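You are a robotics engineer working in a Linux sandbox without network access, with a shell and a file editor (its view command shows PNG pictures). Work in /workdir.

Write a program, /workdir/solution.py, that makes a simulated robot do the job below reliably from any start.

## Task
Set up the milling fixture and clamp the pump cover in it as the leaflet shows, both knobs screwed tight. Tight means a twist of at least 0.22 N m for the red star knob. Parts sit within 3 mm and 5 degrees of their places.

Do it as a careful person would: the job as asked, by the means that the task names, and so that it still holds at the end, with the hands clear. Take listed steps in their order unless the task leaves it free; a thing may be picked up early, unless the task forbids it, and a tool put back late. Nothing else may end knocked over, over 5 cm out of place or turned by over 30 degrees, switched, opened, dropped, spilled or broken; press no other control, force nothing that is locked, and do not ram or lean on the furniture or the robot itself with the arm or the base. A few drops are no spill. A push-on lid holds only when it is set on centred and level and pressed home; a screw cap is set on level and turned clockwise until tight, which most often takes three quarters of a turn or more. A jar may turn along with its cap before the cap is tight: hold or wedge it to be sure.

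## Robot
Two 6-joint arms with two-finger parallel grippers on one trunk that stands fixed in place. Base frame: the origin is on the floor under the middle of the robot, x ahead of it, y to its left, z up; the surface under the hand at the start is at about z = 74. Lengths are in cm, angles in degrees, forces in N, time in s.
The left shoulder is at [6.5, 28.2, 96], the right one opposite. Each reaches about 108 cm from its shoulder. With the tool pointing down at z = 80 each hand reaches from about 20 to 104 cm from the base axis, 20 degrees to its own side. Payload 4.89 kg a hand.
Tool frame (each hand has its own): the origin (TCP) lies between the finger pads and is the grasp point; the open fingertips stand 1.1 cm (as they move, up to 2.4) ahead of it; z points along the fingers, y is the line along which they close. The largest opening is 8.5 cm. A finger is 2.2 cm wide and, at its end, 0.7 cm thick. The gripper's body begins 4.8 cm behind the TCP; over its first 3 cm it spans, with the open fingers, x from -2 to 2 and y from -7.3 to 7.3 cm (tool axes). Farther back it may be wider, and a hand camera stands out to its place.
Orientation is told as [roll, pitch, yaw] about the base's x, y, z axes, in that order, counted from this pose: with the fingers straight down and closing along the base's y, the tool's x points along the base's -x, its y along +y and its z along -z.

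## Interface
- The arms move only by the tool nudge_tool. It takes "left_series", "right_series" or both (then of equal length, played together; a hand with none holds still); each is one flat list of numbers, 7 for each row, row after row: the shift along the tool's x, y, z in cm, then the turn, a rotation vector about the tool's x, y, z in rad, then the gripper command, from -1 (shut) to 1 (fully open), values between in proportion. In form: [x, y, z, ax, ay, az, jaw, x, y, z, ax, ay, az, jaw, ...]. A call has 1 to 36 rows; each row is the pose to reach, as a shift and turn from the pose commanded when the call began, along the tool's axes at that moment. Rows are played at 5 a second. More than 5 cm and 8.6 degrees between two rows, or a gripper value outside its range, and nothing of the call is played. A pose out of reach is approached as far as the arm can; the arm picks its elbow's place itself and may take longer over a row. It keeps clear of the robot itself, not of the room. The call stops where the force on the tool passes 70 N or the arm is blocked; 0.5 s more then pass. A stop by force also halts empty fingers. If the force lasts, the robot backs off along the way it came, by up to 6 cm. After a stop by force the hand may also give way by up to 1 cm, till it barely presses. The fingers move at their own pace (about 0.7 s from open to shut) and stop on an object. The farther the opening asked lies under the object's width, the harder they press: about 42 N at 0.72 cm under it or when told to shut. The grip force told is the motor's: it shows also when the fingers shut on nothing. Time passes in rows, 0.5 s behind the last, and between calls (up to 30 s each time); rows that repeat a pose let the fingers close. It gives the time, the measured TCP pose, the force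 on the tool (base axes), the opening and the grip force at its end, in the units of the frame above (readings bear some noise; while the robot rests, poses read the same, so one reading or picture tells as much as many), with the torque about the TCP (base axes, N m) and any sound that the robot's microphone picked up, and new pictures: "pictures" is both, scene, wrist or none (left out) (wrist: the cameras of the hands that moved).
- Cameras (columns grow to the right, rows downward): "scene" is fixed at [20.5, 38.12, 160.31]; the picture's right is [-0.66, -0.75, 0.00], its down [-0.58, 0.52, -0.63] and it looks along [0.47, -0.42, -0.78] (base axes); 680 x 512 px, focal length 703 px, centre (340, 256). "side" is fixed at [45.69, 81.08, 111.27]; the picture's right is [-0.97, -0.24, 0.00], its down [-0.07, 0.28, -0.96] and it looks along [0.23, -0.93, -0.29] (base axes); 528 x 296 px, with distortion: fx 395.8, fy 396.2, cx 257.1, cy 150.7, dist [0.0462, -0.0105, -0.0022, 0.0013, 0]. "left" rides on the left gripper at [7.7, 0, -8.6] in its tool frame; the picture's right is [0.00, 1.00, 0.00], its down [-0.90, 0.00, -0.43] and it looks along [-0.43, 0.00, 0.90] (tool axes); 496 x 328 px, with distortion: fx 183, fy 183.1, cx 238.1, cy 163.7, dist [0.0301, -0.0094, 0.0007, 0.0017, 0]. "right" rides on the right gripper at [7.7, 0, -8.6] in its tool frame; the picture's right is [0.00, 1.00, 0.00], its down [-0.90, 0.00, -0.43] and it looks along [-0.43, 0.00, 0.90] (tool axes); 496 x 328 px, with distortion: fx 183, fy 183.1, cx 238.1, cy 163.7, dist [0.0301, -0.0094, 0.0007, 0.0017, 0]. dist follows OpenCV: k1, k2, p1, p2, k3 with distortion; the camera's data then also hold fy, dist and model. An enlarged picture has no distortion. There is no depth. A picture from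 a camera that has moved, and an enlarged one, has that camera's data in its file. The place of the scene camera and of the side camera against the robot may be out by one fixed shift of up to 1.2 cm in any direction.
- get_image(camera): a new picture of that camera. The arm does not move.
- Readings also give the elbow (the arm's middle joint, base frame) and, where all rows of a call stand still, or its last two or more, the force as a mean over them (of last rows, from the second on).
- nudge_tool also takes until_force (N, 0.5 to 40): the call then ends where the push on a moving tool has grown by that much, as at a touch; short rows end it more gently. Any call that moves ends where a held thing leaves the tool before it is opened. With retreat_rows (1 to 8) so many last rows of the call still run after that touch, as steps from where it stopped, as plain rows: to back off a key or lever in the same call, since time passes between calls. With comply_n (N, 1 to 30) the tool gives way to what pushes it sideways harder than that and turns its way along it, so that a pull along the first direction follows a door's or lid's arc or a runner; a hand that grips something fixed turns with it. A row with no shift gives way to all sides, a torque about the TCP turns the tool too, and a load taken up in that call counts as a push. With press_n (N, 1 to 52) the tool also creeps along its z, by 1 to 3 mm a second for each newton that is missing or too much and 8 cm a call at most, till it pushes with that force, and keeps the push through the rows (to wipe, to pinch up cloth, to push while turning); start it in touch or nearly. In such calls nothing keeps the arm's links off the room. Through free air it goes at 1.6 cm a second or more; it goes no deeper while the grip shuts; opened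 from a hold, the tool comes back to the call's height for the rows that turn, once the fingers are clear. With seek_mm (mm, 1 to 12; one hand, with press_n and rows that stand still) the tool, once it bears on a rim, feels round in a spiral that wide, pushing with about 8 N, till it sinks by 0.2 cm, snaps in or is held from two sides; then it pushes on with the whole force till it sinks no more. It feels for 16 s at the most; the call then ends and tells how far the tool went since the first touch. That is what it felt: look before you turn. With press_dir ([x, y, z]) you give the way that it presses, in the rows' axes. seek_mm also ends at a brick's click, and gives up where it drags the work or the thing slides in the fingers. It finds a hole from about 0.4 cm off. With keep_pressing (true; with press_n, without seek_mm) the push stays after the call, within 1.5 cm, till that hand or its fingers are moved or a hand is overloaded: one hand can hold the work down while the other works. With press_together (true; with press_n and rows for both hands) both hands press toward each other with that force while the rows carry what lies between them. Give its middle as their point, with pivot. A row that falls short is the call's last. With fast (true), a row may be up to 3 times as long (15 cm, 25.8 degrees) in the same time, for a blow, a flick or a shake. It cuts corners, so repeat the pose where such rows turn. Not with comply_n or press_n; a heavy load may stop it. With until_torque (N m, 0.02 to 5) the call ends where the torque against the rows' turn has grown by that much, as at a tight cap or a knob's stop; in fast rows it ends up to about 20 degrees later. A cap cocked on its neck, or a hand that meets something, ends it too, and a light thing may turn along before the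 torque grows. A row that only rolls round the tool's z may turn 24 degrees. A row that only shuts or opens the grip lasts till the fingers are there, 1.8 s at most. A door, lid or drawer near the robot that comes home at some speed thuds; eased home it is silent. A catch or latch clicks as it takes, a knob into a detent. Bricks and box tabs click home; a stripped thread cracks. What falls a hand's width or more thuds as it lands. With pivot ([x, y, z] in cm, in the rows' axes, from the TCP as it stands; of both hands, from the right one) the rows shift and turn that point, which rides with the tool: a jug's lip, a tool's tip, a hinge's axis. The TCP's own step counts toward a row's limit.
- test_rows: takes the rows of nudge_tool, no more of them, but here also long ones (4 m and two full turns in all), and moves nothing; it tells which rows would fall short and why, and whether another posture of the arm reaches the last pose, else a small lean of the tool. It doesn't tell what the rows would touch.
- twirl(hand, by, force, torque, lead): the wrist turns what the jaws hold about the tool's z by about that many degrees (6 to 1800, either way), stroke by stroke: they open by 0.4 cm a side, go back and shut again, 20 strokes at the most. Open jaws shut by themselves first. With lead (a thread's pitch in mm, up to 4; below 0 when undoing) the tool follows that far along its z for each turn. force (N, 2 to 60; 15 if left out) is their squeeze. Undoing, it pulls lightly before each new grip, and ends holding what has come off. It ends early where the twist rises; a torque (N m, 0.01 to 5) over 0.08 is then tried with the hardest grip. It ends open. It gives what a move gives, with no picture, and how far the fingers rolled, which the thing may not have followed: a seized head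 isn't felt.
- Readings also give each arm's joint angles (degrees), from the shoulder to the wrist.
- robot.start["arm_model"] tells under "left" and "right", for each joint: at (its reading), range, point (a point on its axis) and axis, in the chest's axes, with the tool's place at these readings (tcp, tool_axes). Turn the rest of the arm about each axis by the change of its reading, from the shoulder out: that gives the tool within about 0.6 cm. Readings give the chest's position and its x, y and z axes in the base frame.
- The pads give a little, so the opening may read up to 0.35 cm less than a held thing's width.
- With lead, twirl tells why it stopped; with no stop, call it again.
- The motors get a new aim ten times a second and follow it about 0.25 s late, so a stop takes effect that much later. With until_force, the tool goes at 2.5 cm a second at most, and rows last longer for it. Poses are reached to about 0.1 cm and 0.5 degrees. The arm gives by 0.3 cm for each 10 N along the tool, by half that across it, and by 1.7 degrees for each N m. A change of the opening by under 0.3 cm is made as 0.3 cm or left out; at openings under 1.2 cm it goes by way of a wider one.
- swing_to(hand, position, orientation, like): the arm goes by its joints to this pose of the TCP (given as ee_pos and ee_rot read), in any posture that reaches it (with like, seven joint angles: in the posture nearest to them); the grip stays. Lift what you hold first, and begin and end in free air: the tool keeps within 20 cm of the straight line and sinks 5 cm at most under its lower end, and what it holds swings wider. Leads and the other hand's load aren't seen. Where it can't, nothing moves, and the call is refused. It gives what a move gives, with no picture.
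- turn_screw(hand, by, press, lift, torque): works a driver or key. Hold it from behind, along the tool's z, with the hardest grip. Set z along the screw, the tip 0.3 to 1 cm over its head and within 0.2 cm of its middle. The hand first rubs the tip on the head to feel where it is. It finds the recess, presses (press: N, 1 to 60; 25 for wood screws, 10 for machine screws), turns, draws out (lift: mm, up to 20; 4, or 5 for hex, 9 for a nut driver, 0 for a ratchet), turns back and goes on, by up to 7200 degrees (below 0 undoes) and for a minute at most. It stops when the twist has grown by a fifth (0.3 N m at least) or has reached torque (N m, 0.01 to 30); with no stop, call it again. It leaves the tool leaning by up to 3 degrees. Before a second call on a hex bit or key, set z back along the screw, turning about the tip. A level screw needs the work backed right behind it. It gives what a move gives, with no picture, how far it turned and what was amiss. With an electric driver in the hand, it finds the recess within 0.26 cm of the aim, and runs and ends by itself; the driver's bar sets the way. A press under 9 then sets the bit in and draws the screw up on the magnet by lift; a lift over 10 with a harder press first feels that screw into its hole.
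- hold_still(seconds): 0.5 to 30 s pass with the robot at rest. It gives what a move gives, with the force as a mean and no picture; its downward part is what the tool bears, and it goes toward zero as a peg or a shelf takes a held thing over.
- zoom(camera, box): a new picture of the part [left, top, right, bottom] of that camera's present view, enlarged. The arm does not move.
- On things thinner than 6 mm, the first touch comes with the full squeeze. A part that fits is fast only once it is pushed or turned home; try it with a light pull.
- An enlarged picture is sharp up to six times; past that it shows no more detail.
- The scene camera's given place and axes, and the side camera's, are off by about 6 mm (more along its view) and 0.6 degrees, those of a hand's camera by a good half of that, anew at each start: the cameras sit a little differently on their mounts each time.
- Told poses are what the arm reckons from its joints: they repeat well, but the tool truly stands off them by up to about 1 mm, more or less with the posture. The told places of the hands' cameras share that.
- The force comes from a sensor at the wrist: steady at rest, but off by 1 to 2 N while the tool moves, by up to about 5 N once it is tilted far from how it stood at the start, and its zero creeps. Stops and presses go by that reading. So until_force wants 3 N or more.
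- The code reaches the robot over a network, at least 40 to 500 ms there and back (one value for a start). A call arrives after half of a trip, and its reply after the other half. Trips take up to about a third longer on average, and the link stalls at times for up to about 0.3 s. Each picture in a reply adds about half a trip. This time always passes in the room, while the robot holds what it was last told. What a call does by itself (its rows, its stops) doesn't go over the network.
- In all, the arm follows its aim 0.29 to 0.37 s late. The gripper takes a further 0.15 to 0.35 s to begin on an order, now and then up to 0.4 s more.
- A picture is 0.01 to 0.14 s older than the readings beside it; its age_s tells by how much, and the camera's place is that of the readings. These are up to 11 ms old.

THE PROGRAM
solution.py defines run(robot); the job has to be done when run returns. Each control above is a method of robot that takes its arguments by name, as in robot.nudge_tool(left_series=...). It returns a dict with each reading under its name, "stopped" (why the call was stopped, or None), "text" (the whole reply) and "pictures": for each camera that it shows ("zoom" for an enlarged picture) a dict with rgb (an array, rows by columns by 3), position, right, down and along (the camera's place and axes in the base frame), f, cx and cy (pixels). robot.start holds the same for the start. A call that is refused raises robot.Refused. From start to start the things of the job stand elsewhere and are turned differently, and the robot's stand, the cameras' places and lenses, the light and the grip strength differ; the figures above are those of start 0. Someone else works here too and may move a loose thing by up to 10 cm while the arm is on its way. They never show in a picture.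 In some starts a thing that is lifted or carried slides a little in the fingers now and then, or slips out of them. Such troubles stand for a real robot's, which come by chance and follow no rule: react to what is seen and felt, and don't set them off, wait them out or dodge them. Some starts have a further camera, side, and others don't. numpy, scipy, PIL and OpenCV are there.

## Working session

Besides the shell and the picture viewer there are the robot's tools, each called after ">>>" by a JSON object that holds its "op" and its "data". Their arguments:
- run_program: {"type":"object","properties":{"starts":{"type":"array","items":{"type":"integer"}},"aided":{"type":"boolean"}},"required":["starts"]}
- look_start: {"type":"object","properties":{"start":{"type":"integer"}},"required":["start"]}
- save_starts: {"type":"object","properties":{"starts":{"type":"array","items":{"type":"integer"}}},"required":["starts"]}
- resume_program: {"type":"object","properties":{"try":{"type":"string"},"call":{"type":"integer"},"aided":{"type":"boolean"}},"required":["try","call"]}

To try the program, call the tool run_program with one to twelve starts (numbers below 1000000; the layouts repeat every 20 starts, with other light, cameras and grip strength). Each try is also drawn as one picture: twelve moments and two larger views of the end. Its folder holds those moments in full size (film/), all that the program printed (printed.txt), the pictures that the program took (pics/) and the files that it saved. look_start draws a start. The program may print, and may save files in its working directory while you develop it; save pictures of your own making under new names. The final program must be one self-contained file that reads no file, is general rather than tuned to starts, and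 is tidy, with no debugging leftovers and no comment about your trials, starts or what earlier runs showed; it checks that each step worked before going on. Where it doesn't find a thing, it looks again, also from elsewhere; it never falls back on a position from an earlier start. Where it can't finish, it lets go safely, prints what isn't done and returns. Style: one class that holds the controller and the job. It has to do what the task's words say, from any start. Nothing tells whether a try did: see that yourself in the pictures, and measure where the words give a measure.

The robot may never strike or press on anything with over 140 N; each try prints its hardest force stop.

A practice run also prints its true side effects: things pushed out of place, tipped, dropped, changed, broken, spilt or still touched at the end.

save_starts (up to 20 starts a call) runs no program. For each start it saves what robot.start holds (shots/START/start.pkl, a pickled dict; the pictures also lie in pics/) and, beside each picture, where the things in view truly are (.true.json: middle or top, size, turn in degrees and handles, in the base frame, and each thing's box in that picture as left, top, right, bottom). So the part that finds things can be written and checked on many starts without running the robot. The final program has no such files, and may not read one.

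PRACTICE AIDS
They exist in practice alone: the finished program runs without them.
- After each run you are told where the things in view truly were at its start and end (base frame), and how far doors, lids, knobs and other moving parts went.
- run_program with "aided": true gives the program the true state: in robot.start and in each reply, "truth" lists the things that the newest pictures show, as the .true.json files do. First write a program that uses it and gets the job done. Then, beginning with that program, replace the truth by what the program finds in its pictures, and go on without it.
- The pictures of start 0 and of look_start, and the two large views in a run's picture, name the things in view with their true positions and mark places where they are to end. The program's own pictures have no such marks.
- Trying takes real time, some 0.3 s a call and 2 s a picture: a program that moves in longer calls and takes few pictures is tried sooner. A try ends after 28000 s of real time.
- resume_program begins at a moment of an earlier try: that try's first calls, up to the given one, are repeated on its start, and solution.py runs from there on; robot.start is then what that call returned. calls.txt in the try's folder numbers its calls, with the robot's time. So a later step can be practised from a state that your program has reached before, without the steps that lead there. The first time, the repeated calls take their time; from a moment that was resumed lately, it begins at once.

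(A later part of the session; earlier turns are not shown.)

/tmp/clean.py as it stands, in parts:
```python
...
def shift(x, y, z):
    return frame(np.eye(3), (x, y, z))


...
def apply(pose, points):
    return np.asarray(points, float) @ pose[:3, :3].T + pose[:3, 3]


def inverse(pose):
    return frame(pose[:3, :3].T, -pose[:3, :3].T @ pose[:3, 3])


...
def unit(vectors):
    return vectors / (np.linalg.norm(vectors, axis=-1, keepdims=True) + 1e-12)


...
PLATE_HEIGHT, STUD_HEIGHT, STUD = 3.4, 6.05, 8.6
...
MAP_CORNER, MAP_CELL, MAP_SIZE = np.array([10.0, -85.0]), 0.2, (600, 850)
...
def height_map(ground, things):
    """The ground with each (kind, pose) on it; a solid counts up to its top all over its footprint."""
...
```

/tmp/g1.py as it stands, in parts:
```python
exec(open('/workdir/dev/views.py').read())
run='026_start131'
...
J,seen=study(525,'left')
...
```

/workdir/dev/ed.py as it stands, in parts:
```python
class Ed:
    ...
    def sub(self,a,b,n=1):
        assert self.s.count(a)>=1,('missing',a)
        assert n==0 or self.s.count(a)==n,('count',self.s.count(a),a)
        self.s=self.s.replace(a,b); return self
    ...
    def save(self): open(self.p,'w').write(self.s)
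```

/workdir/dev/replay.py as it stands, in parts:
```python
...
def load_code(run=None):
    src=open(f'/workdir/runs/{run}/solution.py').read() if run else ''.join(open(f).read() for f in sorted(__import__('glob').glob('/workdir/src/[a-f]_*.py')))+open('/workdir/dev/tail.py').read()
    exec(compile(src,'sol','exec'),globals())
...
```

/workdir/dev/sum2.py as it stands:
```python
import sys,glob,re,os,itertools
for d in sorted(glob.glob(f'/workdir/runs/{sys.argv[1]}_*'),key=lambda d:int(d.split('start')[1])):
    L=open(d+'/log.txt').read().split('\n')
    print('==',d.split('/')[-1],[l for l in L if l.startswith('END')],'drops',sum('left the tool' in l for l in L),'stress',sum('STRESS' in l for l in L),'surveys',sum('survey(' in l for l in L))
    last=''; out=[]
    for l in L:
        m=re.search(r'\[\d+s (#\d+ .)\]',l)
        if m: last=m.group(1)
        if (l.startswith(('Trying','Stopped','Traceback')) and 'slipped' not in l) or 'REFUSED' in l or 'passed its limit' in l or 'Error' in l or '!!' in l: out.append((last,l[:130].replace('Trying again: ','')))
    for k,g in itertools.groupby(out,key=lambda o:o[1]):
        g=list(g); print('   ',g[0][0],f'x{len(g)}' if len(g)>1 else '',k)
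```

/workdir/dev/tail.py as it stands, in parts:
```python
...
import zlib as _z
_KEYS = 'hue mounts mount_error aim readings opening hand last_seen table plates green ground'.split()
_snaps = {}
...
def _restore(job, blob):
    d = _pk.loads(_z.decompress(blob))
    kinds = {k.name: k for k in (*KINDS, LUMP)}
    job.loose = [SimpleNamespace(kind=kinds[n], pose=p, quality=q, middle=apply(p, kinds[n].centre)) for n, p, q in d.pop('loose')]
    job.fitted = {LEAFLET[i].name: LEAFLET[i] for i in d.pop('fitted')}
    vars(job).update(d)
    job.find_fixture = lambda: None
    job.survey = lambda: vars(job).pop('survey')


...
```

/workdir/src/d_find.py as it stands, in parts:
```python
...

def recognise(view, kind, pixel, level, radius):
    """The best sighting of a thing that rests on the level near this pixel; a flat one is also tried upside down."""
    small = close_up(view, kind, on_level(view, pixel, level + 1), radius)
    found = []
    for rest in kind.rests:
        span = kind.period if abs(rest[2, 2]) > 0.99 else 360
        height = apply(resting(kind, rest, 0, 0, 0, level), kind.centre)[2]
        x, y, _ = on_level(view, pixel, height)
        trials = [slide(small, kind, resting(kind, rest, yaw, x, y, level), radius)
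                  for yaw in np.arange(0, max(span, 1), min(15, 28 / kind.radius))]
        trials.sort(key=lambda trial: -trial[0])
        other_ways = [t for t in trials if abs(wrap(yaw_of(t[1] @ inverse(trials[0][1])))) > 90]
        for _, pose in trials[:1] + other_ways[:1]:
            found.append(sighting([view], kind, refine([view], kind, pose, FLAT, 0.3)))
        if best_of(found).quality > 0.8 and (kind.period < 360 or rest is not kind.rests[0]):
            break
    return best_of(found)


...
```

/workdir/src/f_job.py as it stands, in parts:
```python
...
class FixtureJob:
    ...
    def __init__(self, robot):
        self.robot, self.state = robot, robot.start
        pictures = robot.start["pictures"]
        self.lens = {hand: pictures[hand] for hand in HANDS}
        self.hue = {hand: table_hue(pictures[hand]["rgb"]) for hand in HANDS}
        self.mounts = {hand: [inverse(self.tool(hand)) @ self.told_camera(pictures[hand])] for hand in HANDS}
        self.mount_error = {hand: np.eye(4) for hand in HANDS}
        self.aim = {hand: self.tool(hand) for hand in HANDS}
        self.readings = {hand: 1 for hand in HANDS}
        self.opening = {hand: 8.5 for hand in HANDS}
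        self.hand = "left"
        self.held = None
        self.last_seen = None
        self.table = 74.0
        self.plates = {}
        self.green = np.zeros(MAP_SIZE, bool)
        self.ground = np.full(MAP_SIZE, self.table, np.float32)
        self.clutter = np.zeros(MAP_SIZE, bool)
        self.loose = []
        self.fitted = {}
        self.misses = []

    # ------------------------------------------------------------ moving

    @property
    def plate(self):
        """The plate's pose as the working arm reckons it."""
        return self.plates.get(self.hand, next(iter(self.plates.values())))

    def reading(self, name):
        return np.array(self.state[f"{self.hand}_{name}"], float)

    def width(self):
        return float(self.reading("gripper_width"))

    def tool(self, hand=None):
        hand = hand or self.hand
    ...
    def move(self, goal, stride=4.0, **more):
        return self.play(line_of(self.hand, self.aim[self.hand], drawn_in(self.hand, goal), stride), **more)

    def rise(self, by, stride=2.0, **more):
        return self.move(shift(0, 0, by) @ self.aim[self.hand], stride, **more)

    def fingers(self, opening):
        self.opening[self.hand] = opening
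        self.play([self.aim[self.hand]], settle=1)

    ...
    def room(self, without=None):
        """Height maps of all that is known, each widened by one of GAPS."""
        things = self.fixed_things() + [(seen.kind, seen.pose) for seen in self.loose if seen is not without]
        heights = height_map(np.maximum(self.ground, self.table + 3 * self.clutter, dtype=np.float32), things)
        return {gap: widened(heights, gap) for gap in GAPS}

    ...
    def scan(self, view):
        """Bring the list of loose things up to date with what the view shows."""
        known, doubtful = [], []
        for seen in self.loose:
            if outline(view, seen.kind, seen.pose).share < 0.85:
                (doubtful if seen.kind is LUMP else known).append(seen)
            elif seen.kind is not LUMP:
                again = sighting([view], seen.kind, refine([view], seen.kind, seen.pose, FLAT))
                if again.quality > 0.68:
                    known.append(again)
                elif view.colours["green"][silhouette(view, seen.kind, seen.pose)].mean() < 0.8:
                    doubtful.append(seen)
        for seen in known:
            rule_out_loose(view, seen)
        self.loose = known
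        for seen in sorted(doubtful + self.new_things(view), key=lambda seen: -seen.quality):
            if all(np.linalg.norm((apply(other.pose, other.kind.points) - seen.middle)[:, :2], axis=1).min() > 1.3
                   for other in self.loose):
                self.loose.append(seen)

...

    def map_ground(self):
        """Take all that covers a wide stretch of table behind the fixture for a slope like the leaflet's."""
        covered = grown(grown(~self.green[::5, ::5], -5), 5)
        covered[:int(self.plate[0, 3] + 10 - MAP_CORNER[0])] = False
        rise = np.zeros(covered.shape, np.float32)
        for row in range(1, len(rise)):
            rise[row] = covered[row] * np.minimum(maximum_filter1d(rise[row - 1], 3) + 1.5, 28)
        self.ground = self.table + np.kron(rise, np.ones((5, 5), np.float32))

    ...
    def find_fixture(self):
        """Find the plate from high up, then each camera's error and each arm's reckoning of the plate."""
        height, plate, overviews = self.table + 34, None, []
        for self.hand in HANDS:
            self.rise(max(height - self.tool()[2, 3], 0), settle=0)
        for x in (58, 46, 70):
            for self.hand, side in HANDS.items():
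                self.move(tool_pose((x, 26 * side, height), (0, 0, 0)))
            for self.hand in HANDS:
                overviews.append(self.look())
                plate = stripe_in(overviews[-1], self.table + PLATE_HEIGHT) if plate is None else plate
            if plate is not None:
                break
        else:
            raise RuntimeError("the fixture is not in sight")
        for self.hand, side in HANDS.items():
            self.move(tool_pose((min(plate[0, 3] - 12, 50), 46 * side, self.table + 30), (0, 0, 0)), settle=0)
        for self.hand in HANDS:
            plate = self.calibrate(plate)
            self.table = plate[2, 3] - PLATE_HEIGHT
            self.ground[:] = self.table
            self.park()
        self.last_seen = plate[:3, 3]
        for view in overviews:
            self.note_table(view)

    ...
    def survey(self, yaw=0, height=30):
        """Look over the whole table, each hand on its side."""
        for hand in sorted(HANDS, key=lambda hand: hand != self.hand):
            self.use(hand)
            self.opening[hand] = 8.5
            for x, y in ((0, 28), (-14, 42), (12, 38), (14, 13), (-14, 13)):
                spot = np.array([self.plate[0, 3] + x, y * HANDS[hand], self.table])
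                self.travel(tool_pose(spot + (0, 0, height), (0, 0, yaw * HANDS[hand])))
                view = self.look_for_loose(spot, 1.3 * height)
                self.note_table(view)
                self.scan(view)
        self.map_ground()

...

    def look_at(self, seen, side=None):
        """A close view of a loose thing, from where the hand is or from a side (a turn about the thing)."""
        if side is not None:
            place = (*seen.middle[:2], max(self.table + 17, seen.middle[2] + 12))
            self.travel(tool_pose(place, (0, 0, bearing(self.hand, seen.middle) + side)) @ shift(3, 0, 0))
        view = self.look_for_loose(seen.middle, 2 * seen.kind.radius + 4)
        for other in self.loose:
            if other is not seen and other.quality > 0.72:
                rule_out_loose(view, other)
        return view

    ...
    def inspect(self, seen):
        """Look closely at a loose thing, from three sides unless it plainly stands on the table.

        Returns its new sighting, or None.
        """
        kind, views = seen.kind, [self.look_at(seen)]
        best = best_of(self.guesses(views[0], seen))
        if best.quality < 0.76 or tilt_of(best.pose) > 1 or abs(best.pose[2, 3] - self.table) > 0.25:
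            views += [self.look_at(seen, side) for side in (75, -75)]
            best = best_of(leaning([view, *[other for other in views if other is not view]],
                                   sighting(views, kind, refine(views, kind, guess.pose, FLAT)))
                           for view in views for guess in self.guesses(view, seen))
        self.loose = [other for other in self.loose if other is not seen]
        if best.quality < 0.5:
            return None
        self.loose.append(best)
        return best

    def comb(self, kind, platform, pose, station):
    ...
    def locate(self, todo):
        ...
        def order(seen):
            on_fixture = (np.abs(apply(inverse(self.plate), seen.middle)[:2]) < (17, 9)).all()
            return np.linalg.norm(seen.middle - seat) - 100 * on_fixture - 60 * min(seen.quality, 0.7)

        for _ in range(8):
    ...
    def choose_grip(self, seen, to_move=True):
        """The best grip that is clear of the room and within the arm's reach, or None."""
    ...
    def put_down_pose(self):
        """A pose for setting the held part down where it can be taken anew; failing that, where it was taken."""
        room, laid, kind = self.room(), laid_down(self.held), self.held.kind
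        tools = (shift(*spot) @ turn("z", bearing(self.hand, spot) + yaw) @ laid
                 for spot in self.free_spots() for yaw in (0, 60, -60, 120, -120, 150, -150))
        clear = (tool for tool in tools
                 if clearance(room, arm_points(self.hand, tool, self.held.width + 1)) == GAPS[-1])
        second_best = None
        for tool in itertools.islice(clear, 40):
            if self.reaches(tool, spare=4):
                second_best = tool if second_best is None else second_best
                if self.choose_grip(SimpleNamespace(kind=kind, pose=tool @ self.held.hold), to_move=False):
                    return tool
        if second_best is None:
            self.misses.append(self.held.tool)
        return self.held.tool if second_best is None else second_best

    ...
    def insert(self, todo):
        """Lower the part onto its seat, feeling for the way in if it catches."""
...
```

```bash
cd /workdir; cat > /tmp/e1.py <<'E'
import sys; sys.path.insert(0,'/workdir/dev')
from ed import Ed
e=Ed('f_job.py')
e.sub('''        self.table = 74.0
''','')
e.sub('''        self.ground = np.full(MAP_SIZE, self.table, np.float32)
''','''        self.slope = np.zeros(MAP_SIZE, np.float32)
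''')
e.sub('''    def reading(self, name):''','''    @property
    def table(self):
        return self.plate[2, 3] - PLATE_HEIGHT if self.plates else 74.0

    def reading(self, name):''')
e.sub('''height_map(np.maximum(self.ground, self.table + 3 * self.clutter, dtype=np.float32), things)''',
      '''height_map(np.float32(self.table + np.maximum(self.slope, 3 * self.clutter)), things)''')
e.sub('''    def map_ground(self):''','''    def map_slope(self):''')
e.sub('''self.map_ground()''','''self.map_slope()''')
e.sub('''        self.ground = self.table + np.kron(rise''','''        self.slope = np.kron(rise''')
e.sub('''            self.table = plate[2, 3] - PLATE_HEIGHT
            self.ground[:] = self.table
''','')
e.sub('''    def look_at(self, seen, side=None):''','''    def on_fixture(self, seen):
        return (np.abs(apply(inverse(self.plate), seen.middle)[:2]) < (17, 9)).all()

    def look_at(self, seen, side=None):''')
e.sub('''        Returns its new sighting, or None.
''','''        Returns its new sighting, or None. Doubtful sightings that it accounts for are forgotten.
''')
e.sub('''        self.loose.append(best)
        return best
''','''        best.pose = shift(0, 0, max(self.table - apply(best.pose, kind.corners)[:, 2].min(), 0)) @ best.pose
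        self.loose = [other for other in self.loose
                      if other.quality > 0.68 or not (self.on_fixture(other) or lies_in(other, best))] + [best]
        return best
''')
e.sub('''            on_fixture = (np.abs(apply(inverse(self.plate), seen.middle)[:2]) < (17, 9)).all()
            return np.linalg.norm(seen.middle - seat) - 100 * on_fixture - 60 * min(seen.quality, 0.7)
''','''            return np.linalg.norm(seen.middle - seat) - 100 * self.on_fixture(seen) - 60 * min(seen.quality, 0.7)
''')
e.sub('''            if all(np.linalg.norm((apply(other.pose, other.kind.points) - seen.middle)[:, :2], axis=1).min() > 1.3
                   for other in self.loose):
''','''            if not any(lies_in(seen, other) for other in self.loose):
''')
e.sub('''                if self.choose_grip(SimpleNamespace(kind=kind, pose=tool @ self.held.hold), to_move=False):
''','''                lying = SimpleNamespace(kind=kind, pose=tool @ self.held.hold)
                if abs(self.held.roll) > 20 or self.choose_grip(lying, to_move=False):
''')
e.sub('''        self.held = None
        self.fingers(min(self.width() + 1, 8.5))
        self.rise(2 * kind.radius if kind.period < 360 else 4)
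''','''        """Open the fingers and draw them up along the part's sides."""
        self.held = None
        self.fingers(min(self.width() + 1, 8.5))
        across = self.aim[self.hand][:3, 1]
        way = unit((0, 0, 1) - across[2] * across) * (2 * kind.radius if kind.period < 360 else 4)
        self.move(shift(*way) @ self.aim[self.hand], 2.0)
''')
e.save()
e=Ed('d_find.py')
e.sub('''def recognise(view''','''def lies_in(seen, other):
    """Whether a sighting, viewed from above, lies so far in another that both cannot be true."""
    return np.linalg.norm((apply(other.pose, other.kind.points) - seen.middle)[:, :2], axis=1).min() < 1.3


def recognise(view''')
e.save()
E
python3 /tmp/e1.py; sed -i "s/last_seen table plates green ground'/last_seen plates green slope'/" dev/tail.py
python3 - <<'E'
p='/workdir/dev/tail.py'; s=open(p).read()
s=s.replace("    vars(job).update(d)\n","    if 'ground' in d:\n        d['slope'] = np.float32(d.pop('ground') - d.pop('table'))\n    vars(job).update(d)\n")
open(p,'w').write(s)
E
cat dev/build.sh; dev/build.sh dev STRESS=0.7 OVER=0.3 "ONLY='strap'" STEPS=9 TMAX=1500 DROPS=6 SEED=5; python3 /tmp/g1.py | head -20
```

```text
#!/bin/bash
# build.sh [dev [NAME=value ...]]   (SNAP=run:call)
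cd /workdir
cat src/[a-f]_*.py > /tmp/clean.py
if [ "$1" = dev ]; then cat /tmp/clean.py dev/tail.py > solution.py; shift
 for a in "$@"; do k=${a%%=*}; v=${a#*=}
  if [ $k = SNAP ]; then r=${v%%:*}; n=${v#*:}; f=/workdir/runs/$r/snaps.pkl; [ -f $f ] || f=/workdir/snaps/${r}_$n.pkl; v="('$f', $n, '$r')"; fi
  sed -i "s|^$k = .*|$k = $v|" solution.py; done
else cp /tmp/clean.py solution.py; fi
python3 -m py_compile solution.py && wc -l solution.py
1852 solution.py
<strap [52.28  7.49 77.93] tilt 0 yaw 11 q 0.72> table 73.96657868160386 low 77.33238798485836 overhung False plate [57.53 -0.05 77.37]
[[-5.65 -8.67 -0.03]
 [-7.12 -1.36 -0.03]
 [-9.44 -1.83 -0.03]
 [-7.96 -9.14 -0.03]]
fitting_grips 16 0 [(-2.67, -34, 34, 0), (-2.67, -34, 146, 0), (-2.15, -36, 36, 0), (-2.15, -36, 144, 0), (-1.95, -36, 36, 0), (-1.95, -36, 144, 0)]
turning_grips 0 0 []
moving_grips 246 0 [(-1.73, -36, 143, 0), (-1.73, -36, 144, 0), (-1.73, -36, 144, 0), (-1.73, -36, 144, 0), (-1.73, -35, 36, 0), (-1.73, -35, 144, 0)]
[(array([52.3,  7.5, 80.9]), 0), (array([52.3,  7.5, 80.9]), 0), (array([52.3,  7.5, 80.9]), 0), (array([52.3,  7.5, 80.9]), 0), (array([52.3,  7.5, 80.9]), 0)]
<strap [42.02 18.   74.68] tilt 178 yaw 76 q 0.70> table 73.96657868160386 low 74.03866990252224 overhung False plate [57.53 -0.05 77.37]
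[[-14.74 -17.6   -2.11]
 [-21.97 -15.73  -2.13]
 [-21.38 -13.45  -2.07]
 [-14.15 -15.31  -2.05]]
fitting_grips 0 0 []
turning_grips 90 9 [(0.15, -40, 85, 45), (0.15, -40, 95, 45), (0.17, -42, 86, 40), (0.17, -42, 94, 40), (0.2, -43, 86, 35), (0.2, -43, 94, 35)]
moving_grips 306 172 [(1.07, -48, 1, 1), (1.07, -48, 179, 1), (1.09, -57, 1, 20), (1.09, -57, 179, 20), (1.09, -42, 1, 20), (1.09, -42, 179, 20)]
<strap [42.23 18.27 74.58] tilt 178 yaw 77 q 0.06> table 73.96657868160386 low 73.94033188886179 overhung False plate [57.53 -0.05 77.37]
[[-14.96 -17.3   -2.21]
 [-22.23 -15.62  -2.23]
```

```bash
cd /workdir; dev/build.sh dev STRESS=0.7 OVER=0.3 "ONLY='strap washer knob'" TMAX=2000 DROPS=10 SEED=5
```

```text
1852 solution.py
```

>>> {"op": "run_program", "data": {"starts": [126,127,130,131,133,120,135,136,137,138,139,141]}}

```text
start 126: the program ran to its end; ended at 1402 s after 574 calls; force stops 0; side effects: none; picture: runs/027_start126/film.png
truly, at the start (base frame, cm): rest pad middle [86.0, 22.1, 75.5], turned -174.0 degrees; heel post middle [62.8, 25.1, 76.3], turned -165.0 degrees; rest pad middle [49.4, 4.6, 75.5], turned 26.0 degrees; heel post middle [82.8, 30.2, 76.3], turned -24.0 degrees; large locating pin middle [81.1, 36.3, 76.3], turned 177.0 degrees; small locating pin middle [56.8, 25.7, 76.3], turned 13.0 degrees; aluminium pump cover middle [57.5, 13.2, 74.8], turned 81.0 degrees; strap clamp middle [54.8, -7.7, 74.6], turned -74.0 degrees; thick washer middle [65.4, -38.7, 74.4], turned -64.0 degrees; strap clamp middle [79.7, -33.4, 74.6], turned 117.0 degrees; thick washer middle [86.1, -7.0, 74.4], turned -69.0 degrees; red star knob middle [74.9, -25.1, 75.1], turned 119.0 degrees; red star knob middle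 [52.5, -19.1, 75.1], turned 179.0 degrees; white pin stand middle [71.5, 28.0, 75.0], turned -90.0 degrees
truly, at the end (base frame, cm): rest pad middle [72.5, 5.4, 77.5], turned 101.0 degrees; heel post middle [72.5, 11.8, 78.3], turned 116.0 degrees; rest pad middle [72.5, -5.4, 77.5], turned -48.0 degrees; heel post middle [72.5, -11.8, 78.3], turned 63.0 degrees; large locating pin middle [71.7, 2.0, 78.3], turned -100.0 degrees; small locating pin middle [73.4, -2.2, 78.3], turned 101.0 degrees; aluminium pump cover middle [72.6, 0.0, 79.8], turned -90.0 degrees; strap clamp middle [72.5, 8.9, 81.2], turned 90.0 degrees; thick washer middle [72.5, -8.6, 82.2], turned -145.0 degrees; strap clamp middle [72.5, -9.1, 81.2], turned -90.0 degrees; thick washer middle [72.4, 8.6, 82.2], turned -1.0 degrees; red star knob middle [72.5, 8.6, 83.7], turned -67.0 degrees; red star knob middle [72.5, -8.6, 83.7], turned -140.0 degrees; white pin stand middle [71.5, 28.0, 75.0], turned -90.0 degrees

start 127: the program ran to its end; ended at 2100 s after 872 calls; force stops 0; side effects: none; picture: runs/027_start127/film.png
truly, at the start (base frame, cm): rest pad middle [62.6, 34.7, 75.5], turned 160.0 degrees; heel post middle [44.7, 8.5, 76.3], turned -126.0 degrees; rest pad middle [76.1, 11.7, 75.5], turned -97.0 degrees; heel post middle [55.5, 11.3, 76.3], turned 176.0 degrees; large locating pin middle [63.1, 8.1, 75.2], turned -4.0 degrees; small locating pin middle [50.2, 32.0, 76.3], turned 175.0 degrees; aluminium pump cover middle [45.8, -3.7, 74.8], turned 134.0 degrees; strap clamp middle [74.1, -31.0, 74.6], turned 164.0 degrees; thick washer middle [46.7, -26.9, 74.4], turned -72.0 degrees; strap clamp middle [72.5, -40.2, 74.6], turned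 -21.0 degrees; thick washer middle [45.7, -40.4, 74.4], turned 23.0 degrees; red star knob middle [58.2, -33.7, 75.1], turned -24.0 degrees; red star knob middle [65.0, -41.4, 75.1], turned -89.0 degrees; white pin stand middle [61.5, 18.0, 75.0], turned -90.0 degrees
truly, at the end (base frame, cm): rest pad middle [62.5, -15.4, 77.5], turned -98.0 degrees; heel post middle [62.5, -21.8, 78.3], turned 168.0 degrees; rest pad middle [62.5, -4.6, 77.5], turned -177.0 degrees; heel post middle [62.5, 1.8, 78.3], turned -115.0 degrees; large locating pin middle [61.6, -8.0, 78.3], turned 56.0 degrees; small locating pin middle [63.4, -12.2, 78.3], turned -104.0 degrees; aluminium pump cover middle [62.4, -10.1, 79.8], turned -88.0 degrees; strap clamp middle [62.5, -1.0, 81.2], turned 90.0 degrees; thick washer middle [62.6, -1.4, 82.2], turned 138.0 degrees; strap clamp middle [62.5, -19.1, 81.2], turned -90.0 degrees; thick washer middle [62.5, -18.6, 82.2], turned -70.0 degrees; red star knob middle [62.5, -1.4, 83.7], turned 9.0 degrees; red star knob middle [62.5, -18.6, 83.7], turned -27.0 degrees; white pin stand middle [61.5, 18.0, 75.0], turned -90.0 degrees

start 130: the program ran to its end; ended at 1176 s after 535 calls; force stops 0; side effects: none; picture: runs/027_start130/film.png
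truly, at the start (base frame, cm): rest pad middle [53.8, 29.9, 75.5], turned -167.0 degrees; heel post middle [67.7, 19.9, 76.3], turned -134.0 degrees; rest pad middle [45.4, 7.3, 75.5], turned 12.0 degrees; heel post middle [50.0, 9.8, 76.3], turned -174.0 degrees; large locating pin middle [56.5, 32.6, 76.3], turned 114.0 degrees; small locating pin middle [53.8, -4.4, 76.3], turned -102.0 degrees; aluminium pump cover middle [45.9, -22.2, 74.8], turned -120.0 degrees; strap clamp middle [68.1, -33.5, 74.6], turned -39.0 degrees; thick washer middle [48.7, -6.6, 74.4], turned -170.0 degrees; strap clamp middle [80.9, -38.0, 74.6], turned -68.0 degrees; thick washer middle [53.0, -46.4, 74.4], turned -27.0 degrees; red star knob middle [68.6, -20.7, 75.1], turned 37.0 degrees; red star knob middle [62.1, -45.4, 75.1], turned -136.0 degrees; white pin stand middle [66.4, 31.1, 75.0], turned -85.0 degrees
truly, at the end (base frame, cm): rest pad middle [62.5, -5.4, 77.5], turned 155.0 degrees; heel post middle [62.5, 11.8, 78.3], turned 136.0 degrees; rest pad middle [62.5, 5.4, 77.5], turned -68.0 degrees; heel post middle [62.5, -11.8, 78.3], turned 115.0 degrees; large locating pin middle [61.7, 2.0, 78.3], turned -168.0 degrees; small locating pin middle [63.4, -2.2, 78.3], turned 171.0 degrees; aluminium pump cover middle [62.4, 0.0, 79.8], turned -90.0 degrees; strap clamp middle [62.5, 8.9, 81.2], turned 90.0 degrees; thick washer middle [62.5, 8.6, 82.2], turned -76.0 degrees; strap clamp middle [62.4, -9.1, 81.2], turned -90.0 degrees; thick washer middle [62.5, -8.7, 82.2], turned -88.0 degrees; red star knob middle [62.5, 8.6, 83.7], turned -27.0 degrees; red star knob middle [62.5, -8.6, 83.7], turned 8.0 degrees; white pin stand middle [66.4, 31.1, 75.0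], turned -85.0 degrees; leaflet middle [89.4, 7.0, 87.3], turned -94.0 degrees

start 131: the program ran to its end; ended at 2062 s after 777 calls; force stops 0; side effects: none; picture: runs/027_start131/film.png
truly, at the start (base frame, cm): rest pad middle [69.8, 15.4, 75.5], turned -123.0 degrees; heel post middle [64.0, 18.9, 76.3], turned -6.0 degrees; rest pad middle [63.1, 38.9, 75.5], turned -59.0 degrees; heel post middle [45.3, 37.0, 76.3], turned -90.0 degrees; large locating pin middle [71.0, 25.8, 76.3], turned 136.0 degrees; small locating pin middle [70.2, 5.2, 76.3], turned 82.0 degrees; aluminium pump cover middle [43.1, 13.5, 74.8], turned -115.0 degrees; strap clamp middle [39.9, -1.3, 74.6], turned 83.0 degrees; thick washer middle [58.9, -23.0, 74.4], turned 128.0 degrees; strap clamp middle [70.7, -8.7, 74.6], turned 68.0 degrees; thick washer middle [53.7, -22.0, 74.4], turned -122.0 degrees; red star knob middle [42.9, -30.1, 75.1], turned 63.0 degrees; red star knob middle [48.7, -20.6, 75.1], turned -80.0 degrees; white pin stand middle [56.5, 28.0, 75.0], turned -90.0 degrees; leaflet middle [88.7, -7.2, 87.3], turned -96.0 degrees
truly, at the end (base frame, cm): rest pad middle [57.5, 5.4, 77.5], turned 149.0 degrees; heel post middle [57.5, 11.8, 78.3], turned -82.0 degrees; rest pad middle [57.5, -5.4, 77.5], turned 22.0 degrees; heel post middle [57.5, -11.8, 78.3], turned -11.0 degrees; large locating pin middle [56.7, 2.0, 78.3], turned -137.0 degrees; small locating pin middle [58.4, -2.2, 78.3], turned 10.0 degrees; aluminium pump cover middle [57.5, 0.0, 79.8], turned -90.0 degrees; strap clamp middle [57.6, 9.0, 81.2], turned 90.0 degrees; thick washer middle [57.4, 8.6, 82.2], turned -154.0 degrees; strap clamp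 middle [57.5, -9.1, 81.2], turned -90.0 degrees; thick washer middle [56.4, -7.5, 78.5], turned 45.0 degrees; red star knob middle [41.3, -34.0, 75.1], turned 116.0 degrees; red star knob middle [44.9, -20.6, 75.4], turned -122.0 degrees; white pin stand middle [56.5, 28.0, 75.0], turned -90.0 degrees; leaflet middle [88.7, -7.2, 87.3], turned -96.0 degrees

start 133: the program ran to its end; ended at 1377 s after 669 calls; force stops 0; side effects: none; picture: runs/027_start133/film.png
truly, at the start (base frame, cm): rest pad middle [73.4, 29.6, 75.5], turned 5.0 degrees; heel post middle [66.0, 45.3, 76.3], turned -18.0 degrees; rest pad middle [45.0, 26.1, 75.5], turned -158.0 degrees; heel post middle [54.3, 17.2, 76.3], turned 54.0 degrees; large locating pin middle [49.5, 15.5, 76.3], turned 120.0 degrees; small locating pin middle [51.1, 6.4, 76.3], turned -134.0 degrees; aluminium pump cover middle [45.6, 0.6, 74.8], turned -90.0 degrees; strap clamp middle [52.1, -25.2, 74.6], turned 12.0 degrees; thick washer middle [42.8, -9.8, 74.4], turned 153.0 degrees; strap clamp middle [44.5, -19.2, 74.6], turned -16.0 degrees; thick washer middle [41.8, -24.1, 74.4], turned -90.0 degrees; red star knob middle [49.6, -6.6, 75.1], turned 108.0 degrees; red star knob middle [74.3, -15.8, 75.1], turned -43.0 degrees; white pin stand middle [61.5, 33.0, 75.0], turned -90.0 degrees
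truly, at the end (base frame, cm): rest pad middle [62.5, 10.4, 77.5], turned -80.0 degrees; heel post middle [62.5, -6.8, 78.3], turned 57.0 degrees; rest pad middle [62.5, -0.4, 77.5], turned 119.0 degrees; heel post middle [62.5, 16.8, 78.3], turned -27.0 degrees; large locating pin middle [61.7, 7.0, 78.3], turned 41.0 degrees; small locating pin middle [63.4, 2.8, 78.3], turned -33.0 degrees; aluminium pump cover middle [62.5, 5.1, 79.8], turned -89.0 degrees; strap clamp middle [62.5, 14.0, 81.2], turned 90.0 degrees; thick washer middle [62.6, 13.6, 82.2], turned -149.0 degrees; strap clamp middle [62.6, -4.0, 81.2], turned -90.0 degrees; thick washer middle [62.5, -3.6, 82.2], turned -7.0 degrees; red star knob middle [62.5, 13.6, 83.7], turned 111.0 degrees; red star knob middle [62.5, -3.6, 83.7], turned 3.0 degrees; white pin stand middle [61.5, 33.0, 75.0], turned -90.0 degrees; leaflet middle [93.1, 14.4, 87.3], turned -105.0 degrees

start 120: the program ran to its end; ended at 1766 s after 728 calls; force stops 0; side effects: none; picture: runs/027_start120/film.png
truly, at the start (base frame, cm): rest pad middle [85.4, 23.2, 75.5], turned -165.0 degrees; heel post middle [63.5, 23.3, 76.3], turned 59.0 degrees; rest pad middle [79.3, 28.3, 75.5], turned -32.0 degrees; heel post middle [90.7, 26.5, 76.3], turned -26.0 degrees; large locating pin middle [87.2, 16.5, 76.3], turned 163.0 degrees; small locating pin middle [58.5, 23.7, 76.3], turned -96.0 degrees; aluminium pump cover middle [55.7, 11.9, 74.8], turned -177.0 degrees; strap clamp middle [56.2, -32.3, 74.6], turned 151.0 degrees; thick washer middle [73.5, -38.7, 74.4], turned 5.0 degrees; strap clamp middle [57.0, -9.4, 74.6], turned -165.0 degrees; thick washer middle [58.0, 5.1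, 74.4], turned 26.0 degrees; red star knob middle [81.8, -19.0, 75.1], turned 77.0 degrees; red star knob middle [72.4, -15.0, 75.1], turned -71.0 degrees; white pin stand middle [71.5, 33.0, 75.0], turned -90.0 degrees
truly, at the end (base frame, cm): rest pad middle [72.5, 10.4, 77.5], turned 110.0 degrees; heel post middle [72.5, 16.8, 78.3], turned -25.0 degrees; rest pad middle [72.5, -0.4, 77.5], turned 56.0 degrees; heel post middle [72.5, -6.8, 78.3], turned 58.0 degrees; large locating pin middle [71.7, 7.0, 78.3], turned 81.0 degrees; small locating pin middle [73.4, 2.8, 78.3], turned -8.0 degrees; aluminium pump cover middle [72.5, 4.9, 79.8], turned -90.0 degrees; strap clamp middle [72.4, -3.9, 81.2], turned -90.0 degrees; thick washer middle [72.5, -3.5, 82.2], turned -68.0 degrees; strap clamp middle [72.5, 14.0, 81.2], turned 90.0 degrees; thick washer middle [72.5, 13.5, 82.2], turned -80.0 degrees; red star knob middle [72.5, -3.6, 83.7], turned 5.0 degrees; red star knob middle [72.5, 13.6, 83.7], turned -101.0 degrees; white pin stand middle [71.5, 33.0, 75.0], turned -90.0 degrees

start 135: the program ran to its end; ended at 1052 s after 461 calls; force stops 0; side effects: none; picture: runs/027_start135/film.png
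truly, at the start (base frame, cm): rest pad middle [82.3, 15.8, 75.5], turned 89.0 degrees; heel post middle [85.0, -14.2, 76.3], turned -36.0 degrees; rest pad middle [70.1, 12.2, 75.5], turned -80.0 degrees; heel post middle [53.4, 8.2, 76.3], turned 169.0 degrees; large locating pin middle [58.7, 17.0, 76.3], turned -79.0 degrees; small locating pin middle [57.9, -0.2, 76.3], turned 179.0 degrees; aluminium pump cover middle [58.1, -11.3, 74.8], turned 37.0 degrees; strap clamp middle [80.6, -48.3, 74.6], turned -157.0 degrees; thick washer middle [76.1, -33.9, 74.4], turned -18.0 degrees; strap clamp middle [51.4, -29.0, 74.6], turned -36.0 degrees; thick washer middle [58.1, -24.1, 74.4], turned 104.0 degrees; red star knob middle [78.1, -26.3, 75.1], turned -3.0 degrees; red star knob middle [67.2, -41.3, 75.1], turned 136.0 degrees; white pin stand middle [71.5, 23.0, 75.0], turned -90.0 degrees
truly, at the end (base frame, cm): rest pad middle [72.5, -10.3, 77.5], turned 9.0 degrees; heel post middle [72.5, -16.8, 78.3], turned 35.0 degrees; rest pad middle [72.5, 0.4, 77.5], turned -57.0 degrees; heel post middle [72.5, 6.9, 78.3], turned 102.0 degrees; large locating pin middle [71.7, -3.0, 78.3], turned -163.0 degrees; small locating pin middle [73.4, -7.2, 78.3], turned -122.0 degrees; aluminium pump cover middle [72.5, -5.0, 79.8], turned -90.0 degrees; strap clamp middle [72.4, -14.1, 81.2], turned -90.0 degrees; thick washer middle [72.5, -13.5, 82.2], turned -118.0 degrees; strap clamp middle [72.5, 4.2, 81.2], turned 91.0 degrees; thick washer middle [72.5, 3.6, 82.2], turned -166.0 degrees; red star knob middle [72.5, 3.6, 83.7], turned 42.0 degrees; red star knob middle [72.5, -13.6, 83.7], turned -139.0 degrees; white pin stand middle [71.5, 23.0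, 75.0], turned -90.0 degrees

start 136: the program ran to its end; ended at 1066 s after 467 calls; force stops 0; side effects: none; picture: runs/027_start136/film.png
truly, at the start (base frame, cm): rest pad middle [36.3, 10.3, 75.5], turned -135.0 degrees; heel post middle [64.6, 1.7, 76.3], turned 158.0 degrees; rest pad middle [73.7, 14.8, 75.5], turned -76.0 degrees; heel post middle [63.6, 8.6, 76.3], turned 145.0 degrees; large locating pin middle [65.0, 21.4, 76.3], turned 62.0 degrees; small locating pin middle [60.1, 29.4, 76.3], turned 21.0 degrees; aluminium pump cover middle [36.9, -23.3, 74.8], turned 15.0 degrees; strap clamp middle [50.4, -33.4, 74.6], turned 152.0 degrees; thick washer middle [40.2, -42.5, 74.4], turned -124.0 degrees; strap clamp middle [69.7, -42.7, 74.6], turned 166.0 degrees; thick washer middle [59.8, -44.5, 74.4], turned -71.0 degrees; red star knob middle [46.3, -39.8, 75.1], turned -11.0 degrees; red star knob middle [40.5, -7.5, 75.1], turned -14.0 degrees; white pin stand middle [51.5, 18.0, 75.0], turned -90.0 degrees
truly, at the end (base frame, cm): rest pad middle [52.5, -4.6, 77.5], turned 170.0 degrees; heel post middle [52.5, 1.8, 78.3], turned 86.0 degrees; rest pad middle [52.5, -15.4, 77.5], turned -153.0 degrees; heel post middle [52.5, -21.8, 78.3], turned 71.0 degrees; large locating pin middle [51.7, -8.0, 78.3], turned -26.0 degrees; small locating pin middle [53.4, -12.2, 78.3], turned -68.0 degrees; aluminium pump cover middle [52.6, -10.0, 79.8], turned -90.0 degrees; strap clamp middle [52.6, -1.1, 81.2], turned 90.0 degrees; thick washer middle [52.4, -1.4, 82.2], turned 166.0 degrees; strap clamp middle [52.4, -19.1, 81.2], turned -90.0 degrees; thick washer middle [52.5, -18.6, 82.2], turned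 134.0 degrees; red star knob middle [52.5, -18.6, 83.7], turned 42.0 degrees; red star knob middle [52.5, -1.4, 83.7], turned 7.0 degrees; white pin stand middle [51.5, 18.0, 75.0], turned -90.0 degrees; leaflet middle [85.7, -12.1, 87.3], turned -70.0 degrees; parts bin middle [92.0, 42.0, 80.2], turned -90.0 degrees

start 137: the program ran to its end; ended at 2038 s after 819 calls; force stops 0; side effects: none; picture: runs/027_start137/film.png
truly, at the start (base frame, cm): rest pad middle [81.1, 34.6, 75.5], turned -4.0 degrees; heel post middle [89.2, 24.8, 76.3], turned 150.0 degrees; rest pad middle [55.2, 5.1, 75.5], turned 91.0 degrees; heel post middle [56.7, 17.3, 76.3], turned 172.0 degrees; large locating pin middle [84.7, 23.3, 76.3], turned -1.0 degrees; small locating pin middle [79.8, 10.0, 76.3], turned -3.0 degrees; aluminium pump cover middle [48.2, 8.3, 74.8], turned 78.0 degrees; strap clamp middle [73.6, -40.1, 74.6], turned -67.0 degrees; thick washer middle [67.2, -21.0, 74.4], turned 101.0 degrees; strap clamp middle [52.0, -43.2, 74.6], turned -15.0 degrees; thick washer middle [55.9, -25.5, 74.4], turned 166.0 degrees; red star knob middle [79.4, -16.3, 75.1], turned 2.0 degrees; red star knob middle [63.4, -36.5, 75.1], turned -156.0 degrees; white pin stand middle [66.5, 28.0, 75.0], turned -90.0 degrees
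truly, at the end (base frame, cm): rest pad middle [67.5, -5.4, 77.5], turned 85.0 degrees; heel post middle [67.5, -11.8, 78.3], turned 111.0 degrees; rest pad middle [67.5, 5.4, 77.5], turned 20.0 degrees; heel post middle [67.5, 11.8, 78.3], turned 88.0 degrees; large locating pin middle [66.7, 2.0, 78.3], turned -81.0 degrees; small locating pin middle [68.4, -2.2, 78.3], turned -78.0 degrees; aluminium pump cover middle [67.5, 0.1, 79.8], turned -90.0 degrees; strap clamp middle [67.5, -9.0, 81.2], turned -90.0 degrees; thick washer middle [67.6, 8.6, 82.2], turned 117.0 degrees; strap clamp middle [67.6, 9.0, 81.2], turned 90.0 degrees; thick washer middle [67.5, -8.6, 82.2], turned -102.0 degrees; red star knob middle [67.5, 8.6, 83.7], turned 40.0 degrees; red star knob middle [67.5, -8.6, 83.7], turned -64.0 degrees; white pin stand middle [66.5, 28.0, 75.0], turned -90.0 degrees

start 138: the program ran to its end; ended at 1309 s after 598 calls; force stops 0; side effects: none; picture: runs/027_start138/film.png
truly, at the start (base frame, cm): rest pad middle [71.6, 18.7, 75.5], turned -76.0 degrees; heel post middle [65.1, 28.9, 76.3], turned 85.0 degrees; rest pad middle [69.9, 0.8, 75.5], turned -171.0 degrees; heel post middle [45.0, 12.6, 76.3], turned -12.0 degrees; large locating pin middle [52.3, 46.4, 76.3], turned 108.0 degrees; small locating pin middle [37.3, 23.2, 76.3], turned -84.0 degrees; aluminium pump cover middle [42.9, 3.9, 74.8], turned 164.0 degrees; strap clamp middle [39.9, -20.8, 74.6], turned 108.0 degrees; thick washer middle [47.2, -32.3, 74.4], turned 166.0 degrees; strap clamp middle [42.6, -6.4, 74.6], turned -75.0 degrees; thick washer middle [74.9, -9.6, 74.4], turned 107.0 degrees; red star knob middle [50.9, -23.1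, 75.1], turned -161.0 degrees; red star knob middle [58.6, -31.0, 75.1], turned -132.0 degrees; white pin stand middle [56.5, 33.0, 75.0], turned -90.0 degrees; leaflet middle [89.1, 11.5, 87.3], turned -93.0 degrees
truly, at the end (base frame, cm): rest pad middle [57.5, -0.4, 77.5], turned -156.0 degrees; heel post middle [57.5, -6.8, 78.3], turned 3.0 degrees; rest pad middle [57.5, 10.4, 77.5], turned 120.0 degrees; heel post middle [57.5, 16.8, 78.3], turned -85.0 degrees; large locating pin middle [56.7, 7.0, 78.3], turned 180.0 degrees; small locating pin middle [58.4, 2.8, 78.3], turned -172.0 degrees; aluminium pump cover middle [57.6, 5.1, 79.8], turned -90.0 degrees; strap clamp middle [57.6, 13.9, 81.2], turned 90.0 degrees; thick washer middle [57.5, -3.6, 82.2], turned 83.0 degrees; strap clamp middle [57.5, -4.1, 81.2], turned -90.0 degrees; thick washer middle [57.6, 13.6, 82.2], turned -165.0 degrees; red star knob middle [57.5, 13.6, 83.7], turned -135.0 degrees; red star knob middle [57.5, -3.6, 83.7], turned -102.0 degrees; white pin stand middle [56.5, 33.0, 75.0], turned -90.0 degrees; leaflet middle [89.1, 11.5, 87.3], turned -93.0 degrees

start 139: the program ran to its end; ended at 1622 s after 703 calls; force stops 0; side effects: none; picture: runs/027_start139/film.png
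truly, at the start (base frame, cm): rest pad middle [69.5, 21.6, 75.5], turned -157.0 degrees; heel post middle [44.7, 20.3, 76.3], turned 152.0 degrees; rest pad middle [71.3, 1.8, 75.5], turned -55.0 degrees; heel post middle [42.1, 16.5, 76.3], turned 79.0 degrees; large locating pin middle [70.6, 11.6, 76.3], turned 69.0 degrees; small locating pin middle [44.5, 11.5, 76.3], turned 100.0 degrees; aluminium pump cover middle [41.8, -0.3, 74.8], turned -76.0 degrees; strap clamp middle [37.7, -37.3, 74.6], turned -96.0 degrees; thick washer middle [39.0, -28.1, 74.4], turned -2.0 degrees; strap clamp middle [55.5, -21.9, 74.6], turned 7.0 degrees; thick washer middle [48.0, -28.2, 74.4], turned -18.0 degrees; red star knob middle [64.1, -27.1, 75.1], turned -71.0 degrees; red star knob middle [70.8, -22.8, 75.1], turned -15.0 degrees; white pin stand middle [56.5, 28.0, 75.0], turned -90.0 degrees
truly, at the end (base frame, cm): rest pad middle [57.5, -5.4, 77.5], turned 115.0 degrees; heel post middle [57.5, 11.8, 78.3], turned -157.0 degrees; rest pad middle [57.5, 5.4, 77.5], turned -125.0 degrees; heel post middle [57.5, -11.8, 78.3], turned 11.0 degrees; large locating pin middle [56.7, 2.0, 78.3], turned -6.0 degrees; small locating pin middle [58.4, -2.2, 78.3], turned 36.0 degrees; aluminium pump cover middle [57.6, 0.1, 79.8], turned -90.0 degrees; strap clamp middle [57.6, -8.9, 81.2], turned -90.0 degrees; thick washer middle [57.5, -8.5, 82.2], turned 153.0 degrees; strap clamp middle [57.6, 9.0, 81.2], turned 87.0 degrees; thick washer middle [57.5, 8.7, 82.2], turned 68.0 degrees; red star knob middle [57.5, -8.6, 83.7], turned -30.0 degrees; red star knob middle [57.5, 8.6, 83.7], turned 43.0 degrees; white pin stand middle [56.5, 28.0, 75.0], turned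 -90.0 degrees

start 141: the program ran to its end; ended at 1621 s after 698 calls; force stops 0; side effects: none; picture: runs/027_start141/film.png
truly, at the start (base frame, cm): rest pad middle [76.9, 24.3, 75.5], turned 146.0 degrees; heel post middle [79.0, 29.3, 76.3], turned 22.0 degrees; rest pad middle [74.5, 6.2, 75.5], turned 42.0 degrees; heel post middle [43.7, 13.7, 76.3], turned -149.0 degrees; large locating pin middle [78.5, 12.5, 76.3], turned -170.0 degrees; small locating pin middle [48.2, 29.0, 76.3], turned -95.0 degrees; aluminium pump cover middle [47.1, -6.0, 74.8], turned -145.0 degrees; strap clamp middle [75.5, -4.0, 74.6], turned -52.0 degrees; thick washer middle [74.7, -19.7, 74.4], turned -74.0 degrees; strap clamp middle [63.3, -21.5, 74.6], turned 169.0 degrees; thick washer middle [71.0, -29.5, 74.4], turned -111.0 degrees; red star knob middle [82.3, -34.4, 75.1], turned 77.0 degrees; red star knob middle [69.5, -39.9, 75.1], turned -148.0 degrees; white pin stand middle [61.5, 28.0, 75.0], turned -90.0 degrees
truly, at the end (base frame, cm): rest pad middle [62.5, -5.4, 77.5], turned -148.0 degrees; heel post middle [62.5, -11.8, 78.3], turned -63.0 degrees; rest pad middle [62.5, 5.4, 77.5], turned -30.0 degrees; heel post middle [62.5, 11.8, 78.3], turned 137.0 degrees; large locating pin middle [61.7, 2.0, 78.3], turned 112.0 degrees; small locating pin middle [63.4, -2.2, 78.3], turned 180.0 degrees; aluminium pump cover middle [62.5, -0.1, 79.8], turned -90.0 degrees; strap clamp middle [62.6, 8.9, 81.2], turned 90.0 degrees; thick washer middle [62.6, 8.5, 82.2], turned 14.0 degrees; strap clamp middle [62.5, -9.1, 81.2], turned -90.0 degrees; thick washer middle [62.5, -8.6, 82.2], turned 162.0 degrees; red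 star knob middle [62.5, 8.6, 83.7], turned 111.0 degrees; red star knob middle [62.5, -8.6, 83.7], turned -114.0 degrees; white pin stand middle [61.5, 28.0, 75.0], turned -90.0 degrees
```

```bash
cd /workdir; python3 dev/sum2.py 027 | cut -c1-200 | head -90
```

```text
== 027_start120 ['END t 1765.9 calls 718 cpu 281'] drops 10 stress 10 surveys 2
== 027_start126 ['END t 1402.2 calls 569 cpu 210'] drops 5 stress 5 surveys 3
== 027_start127 ['END t 2100.2 calls 862 cpu 400'] drops 11 stress 10 surveys 4
== 027_start130 ['END t 1176.3 calls 531 cpu 147'] drops 4 stress 4 surveys 1
== 027_start131 ['END t 2061.7 calls 767 cpu 386'] drops 13 stress 10 surveys 6
    #254 r  the fingers did not get hold of the strap.
    #767 r  Stopped: time up
== 027_start133 ['END t 1376.6 calls 659 cpu 181'] drops 10 stress 10 surveys 1
    #208 r  the strap is not as it was seen before.
== 027_start135 ['END t 1052.1 calls 454 cpu 121'] drops 7 stress 7 surveys 1
== 027_start136 ['END t 1065.8 calls 463 cpu 102'] drops 5 stress 4 surveys 1
== 027_start137 ['END t 2037.7 calls 809 cpu 294'] drops 10 stress 10 surveys 2
    #172 r  the strap is not as it was seen before.
== 027_start138 ['END t 1308.9 calls 592 cpu 172'] drops 6 stress 6 surveys 1
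    #168 r  the strap is not as it was seen before.
    #213 r  the fingers met something on their way to the strap.
== 027_start139 ['END t 1622.2 calls 693 cpu 352'] drops 11 stress 10 surveys 3
    #304 r  the strap is not as it was seen before.
    #314 r  the fingers did not get hold of the strap.
== 027_start141 ['END t 1621.0 calls 688 cpu 211'] drops 12 stress 10 surveys 4
```

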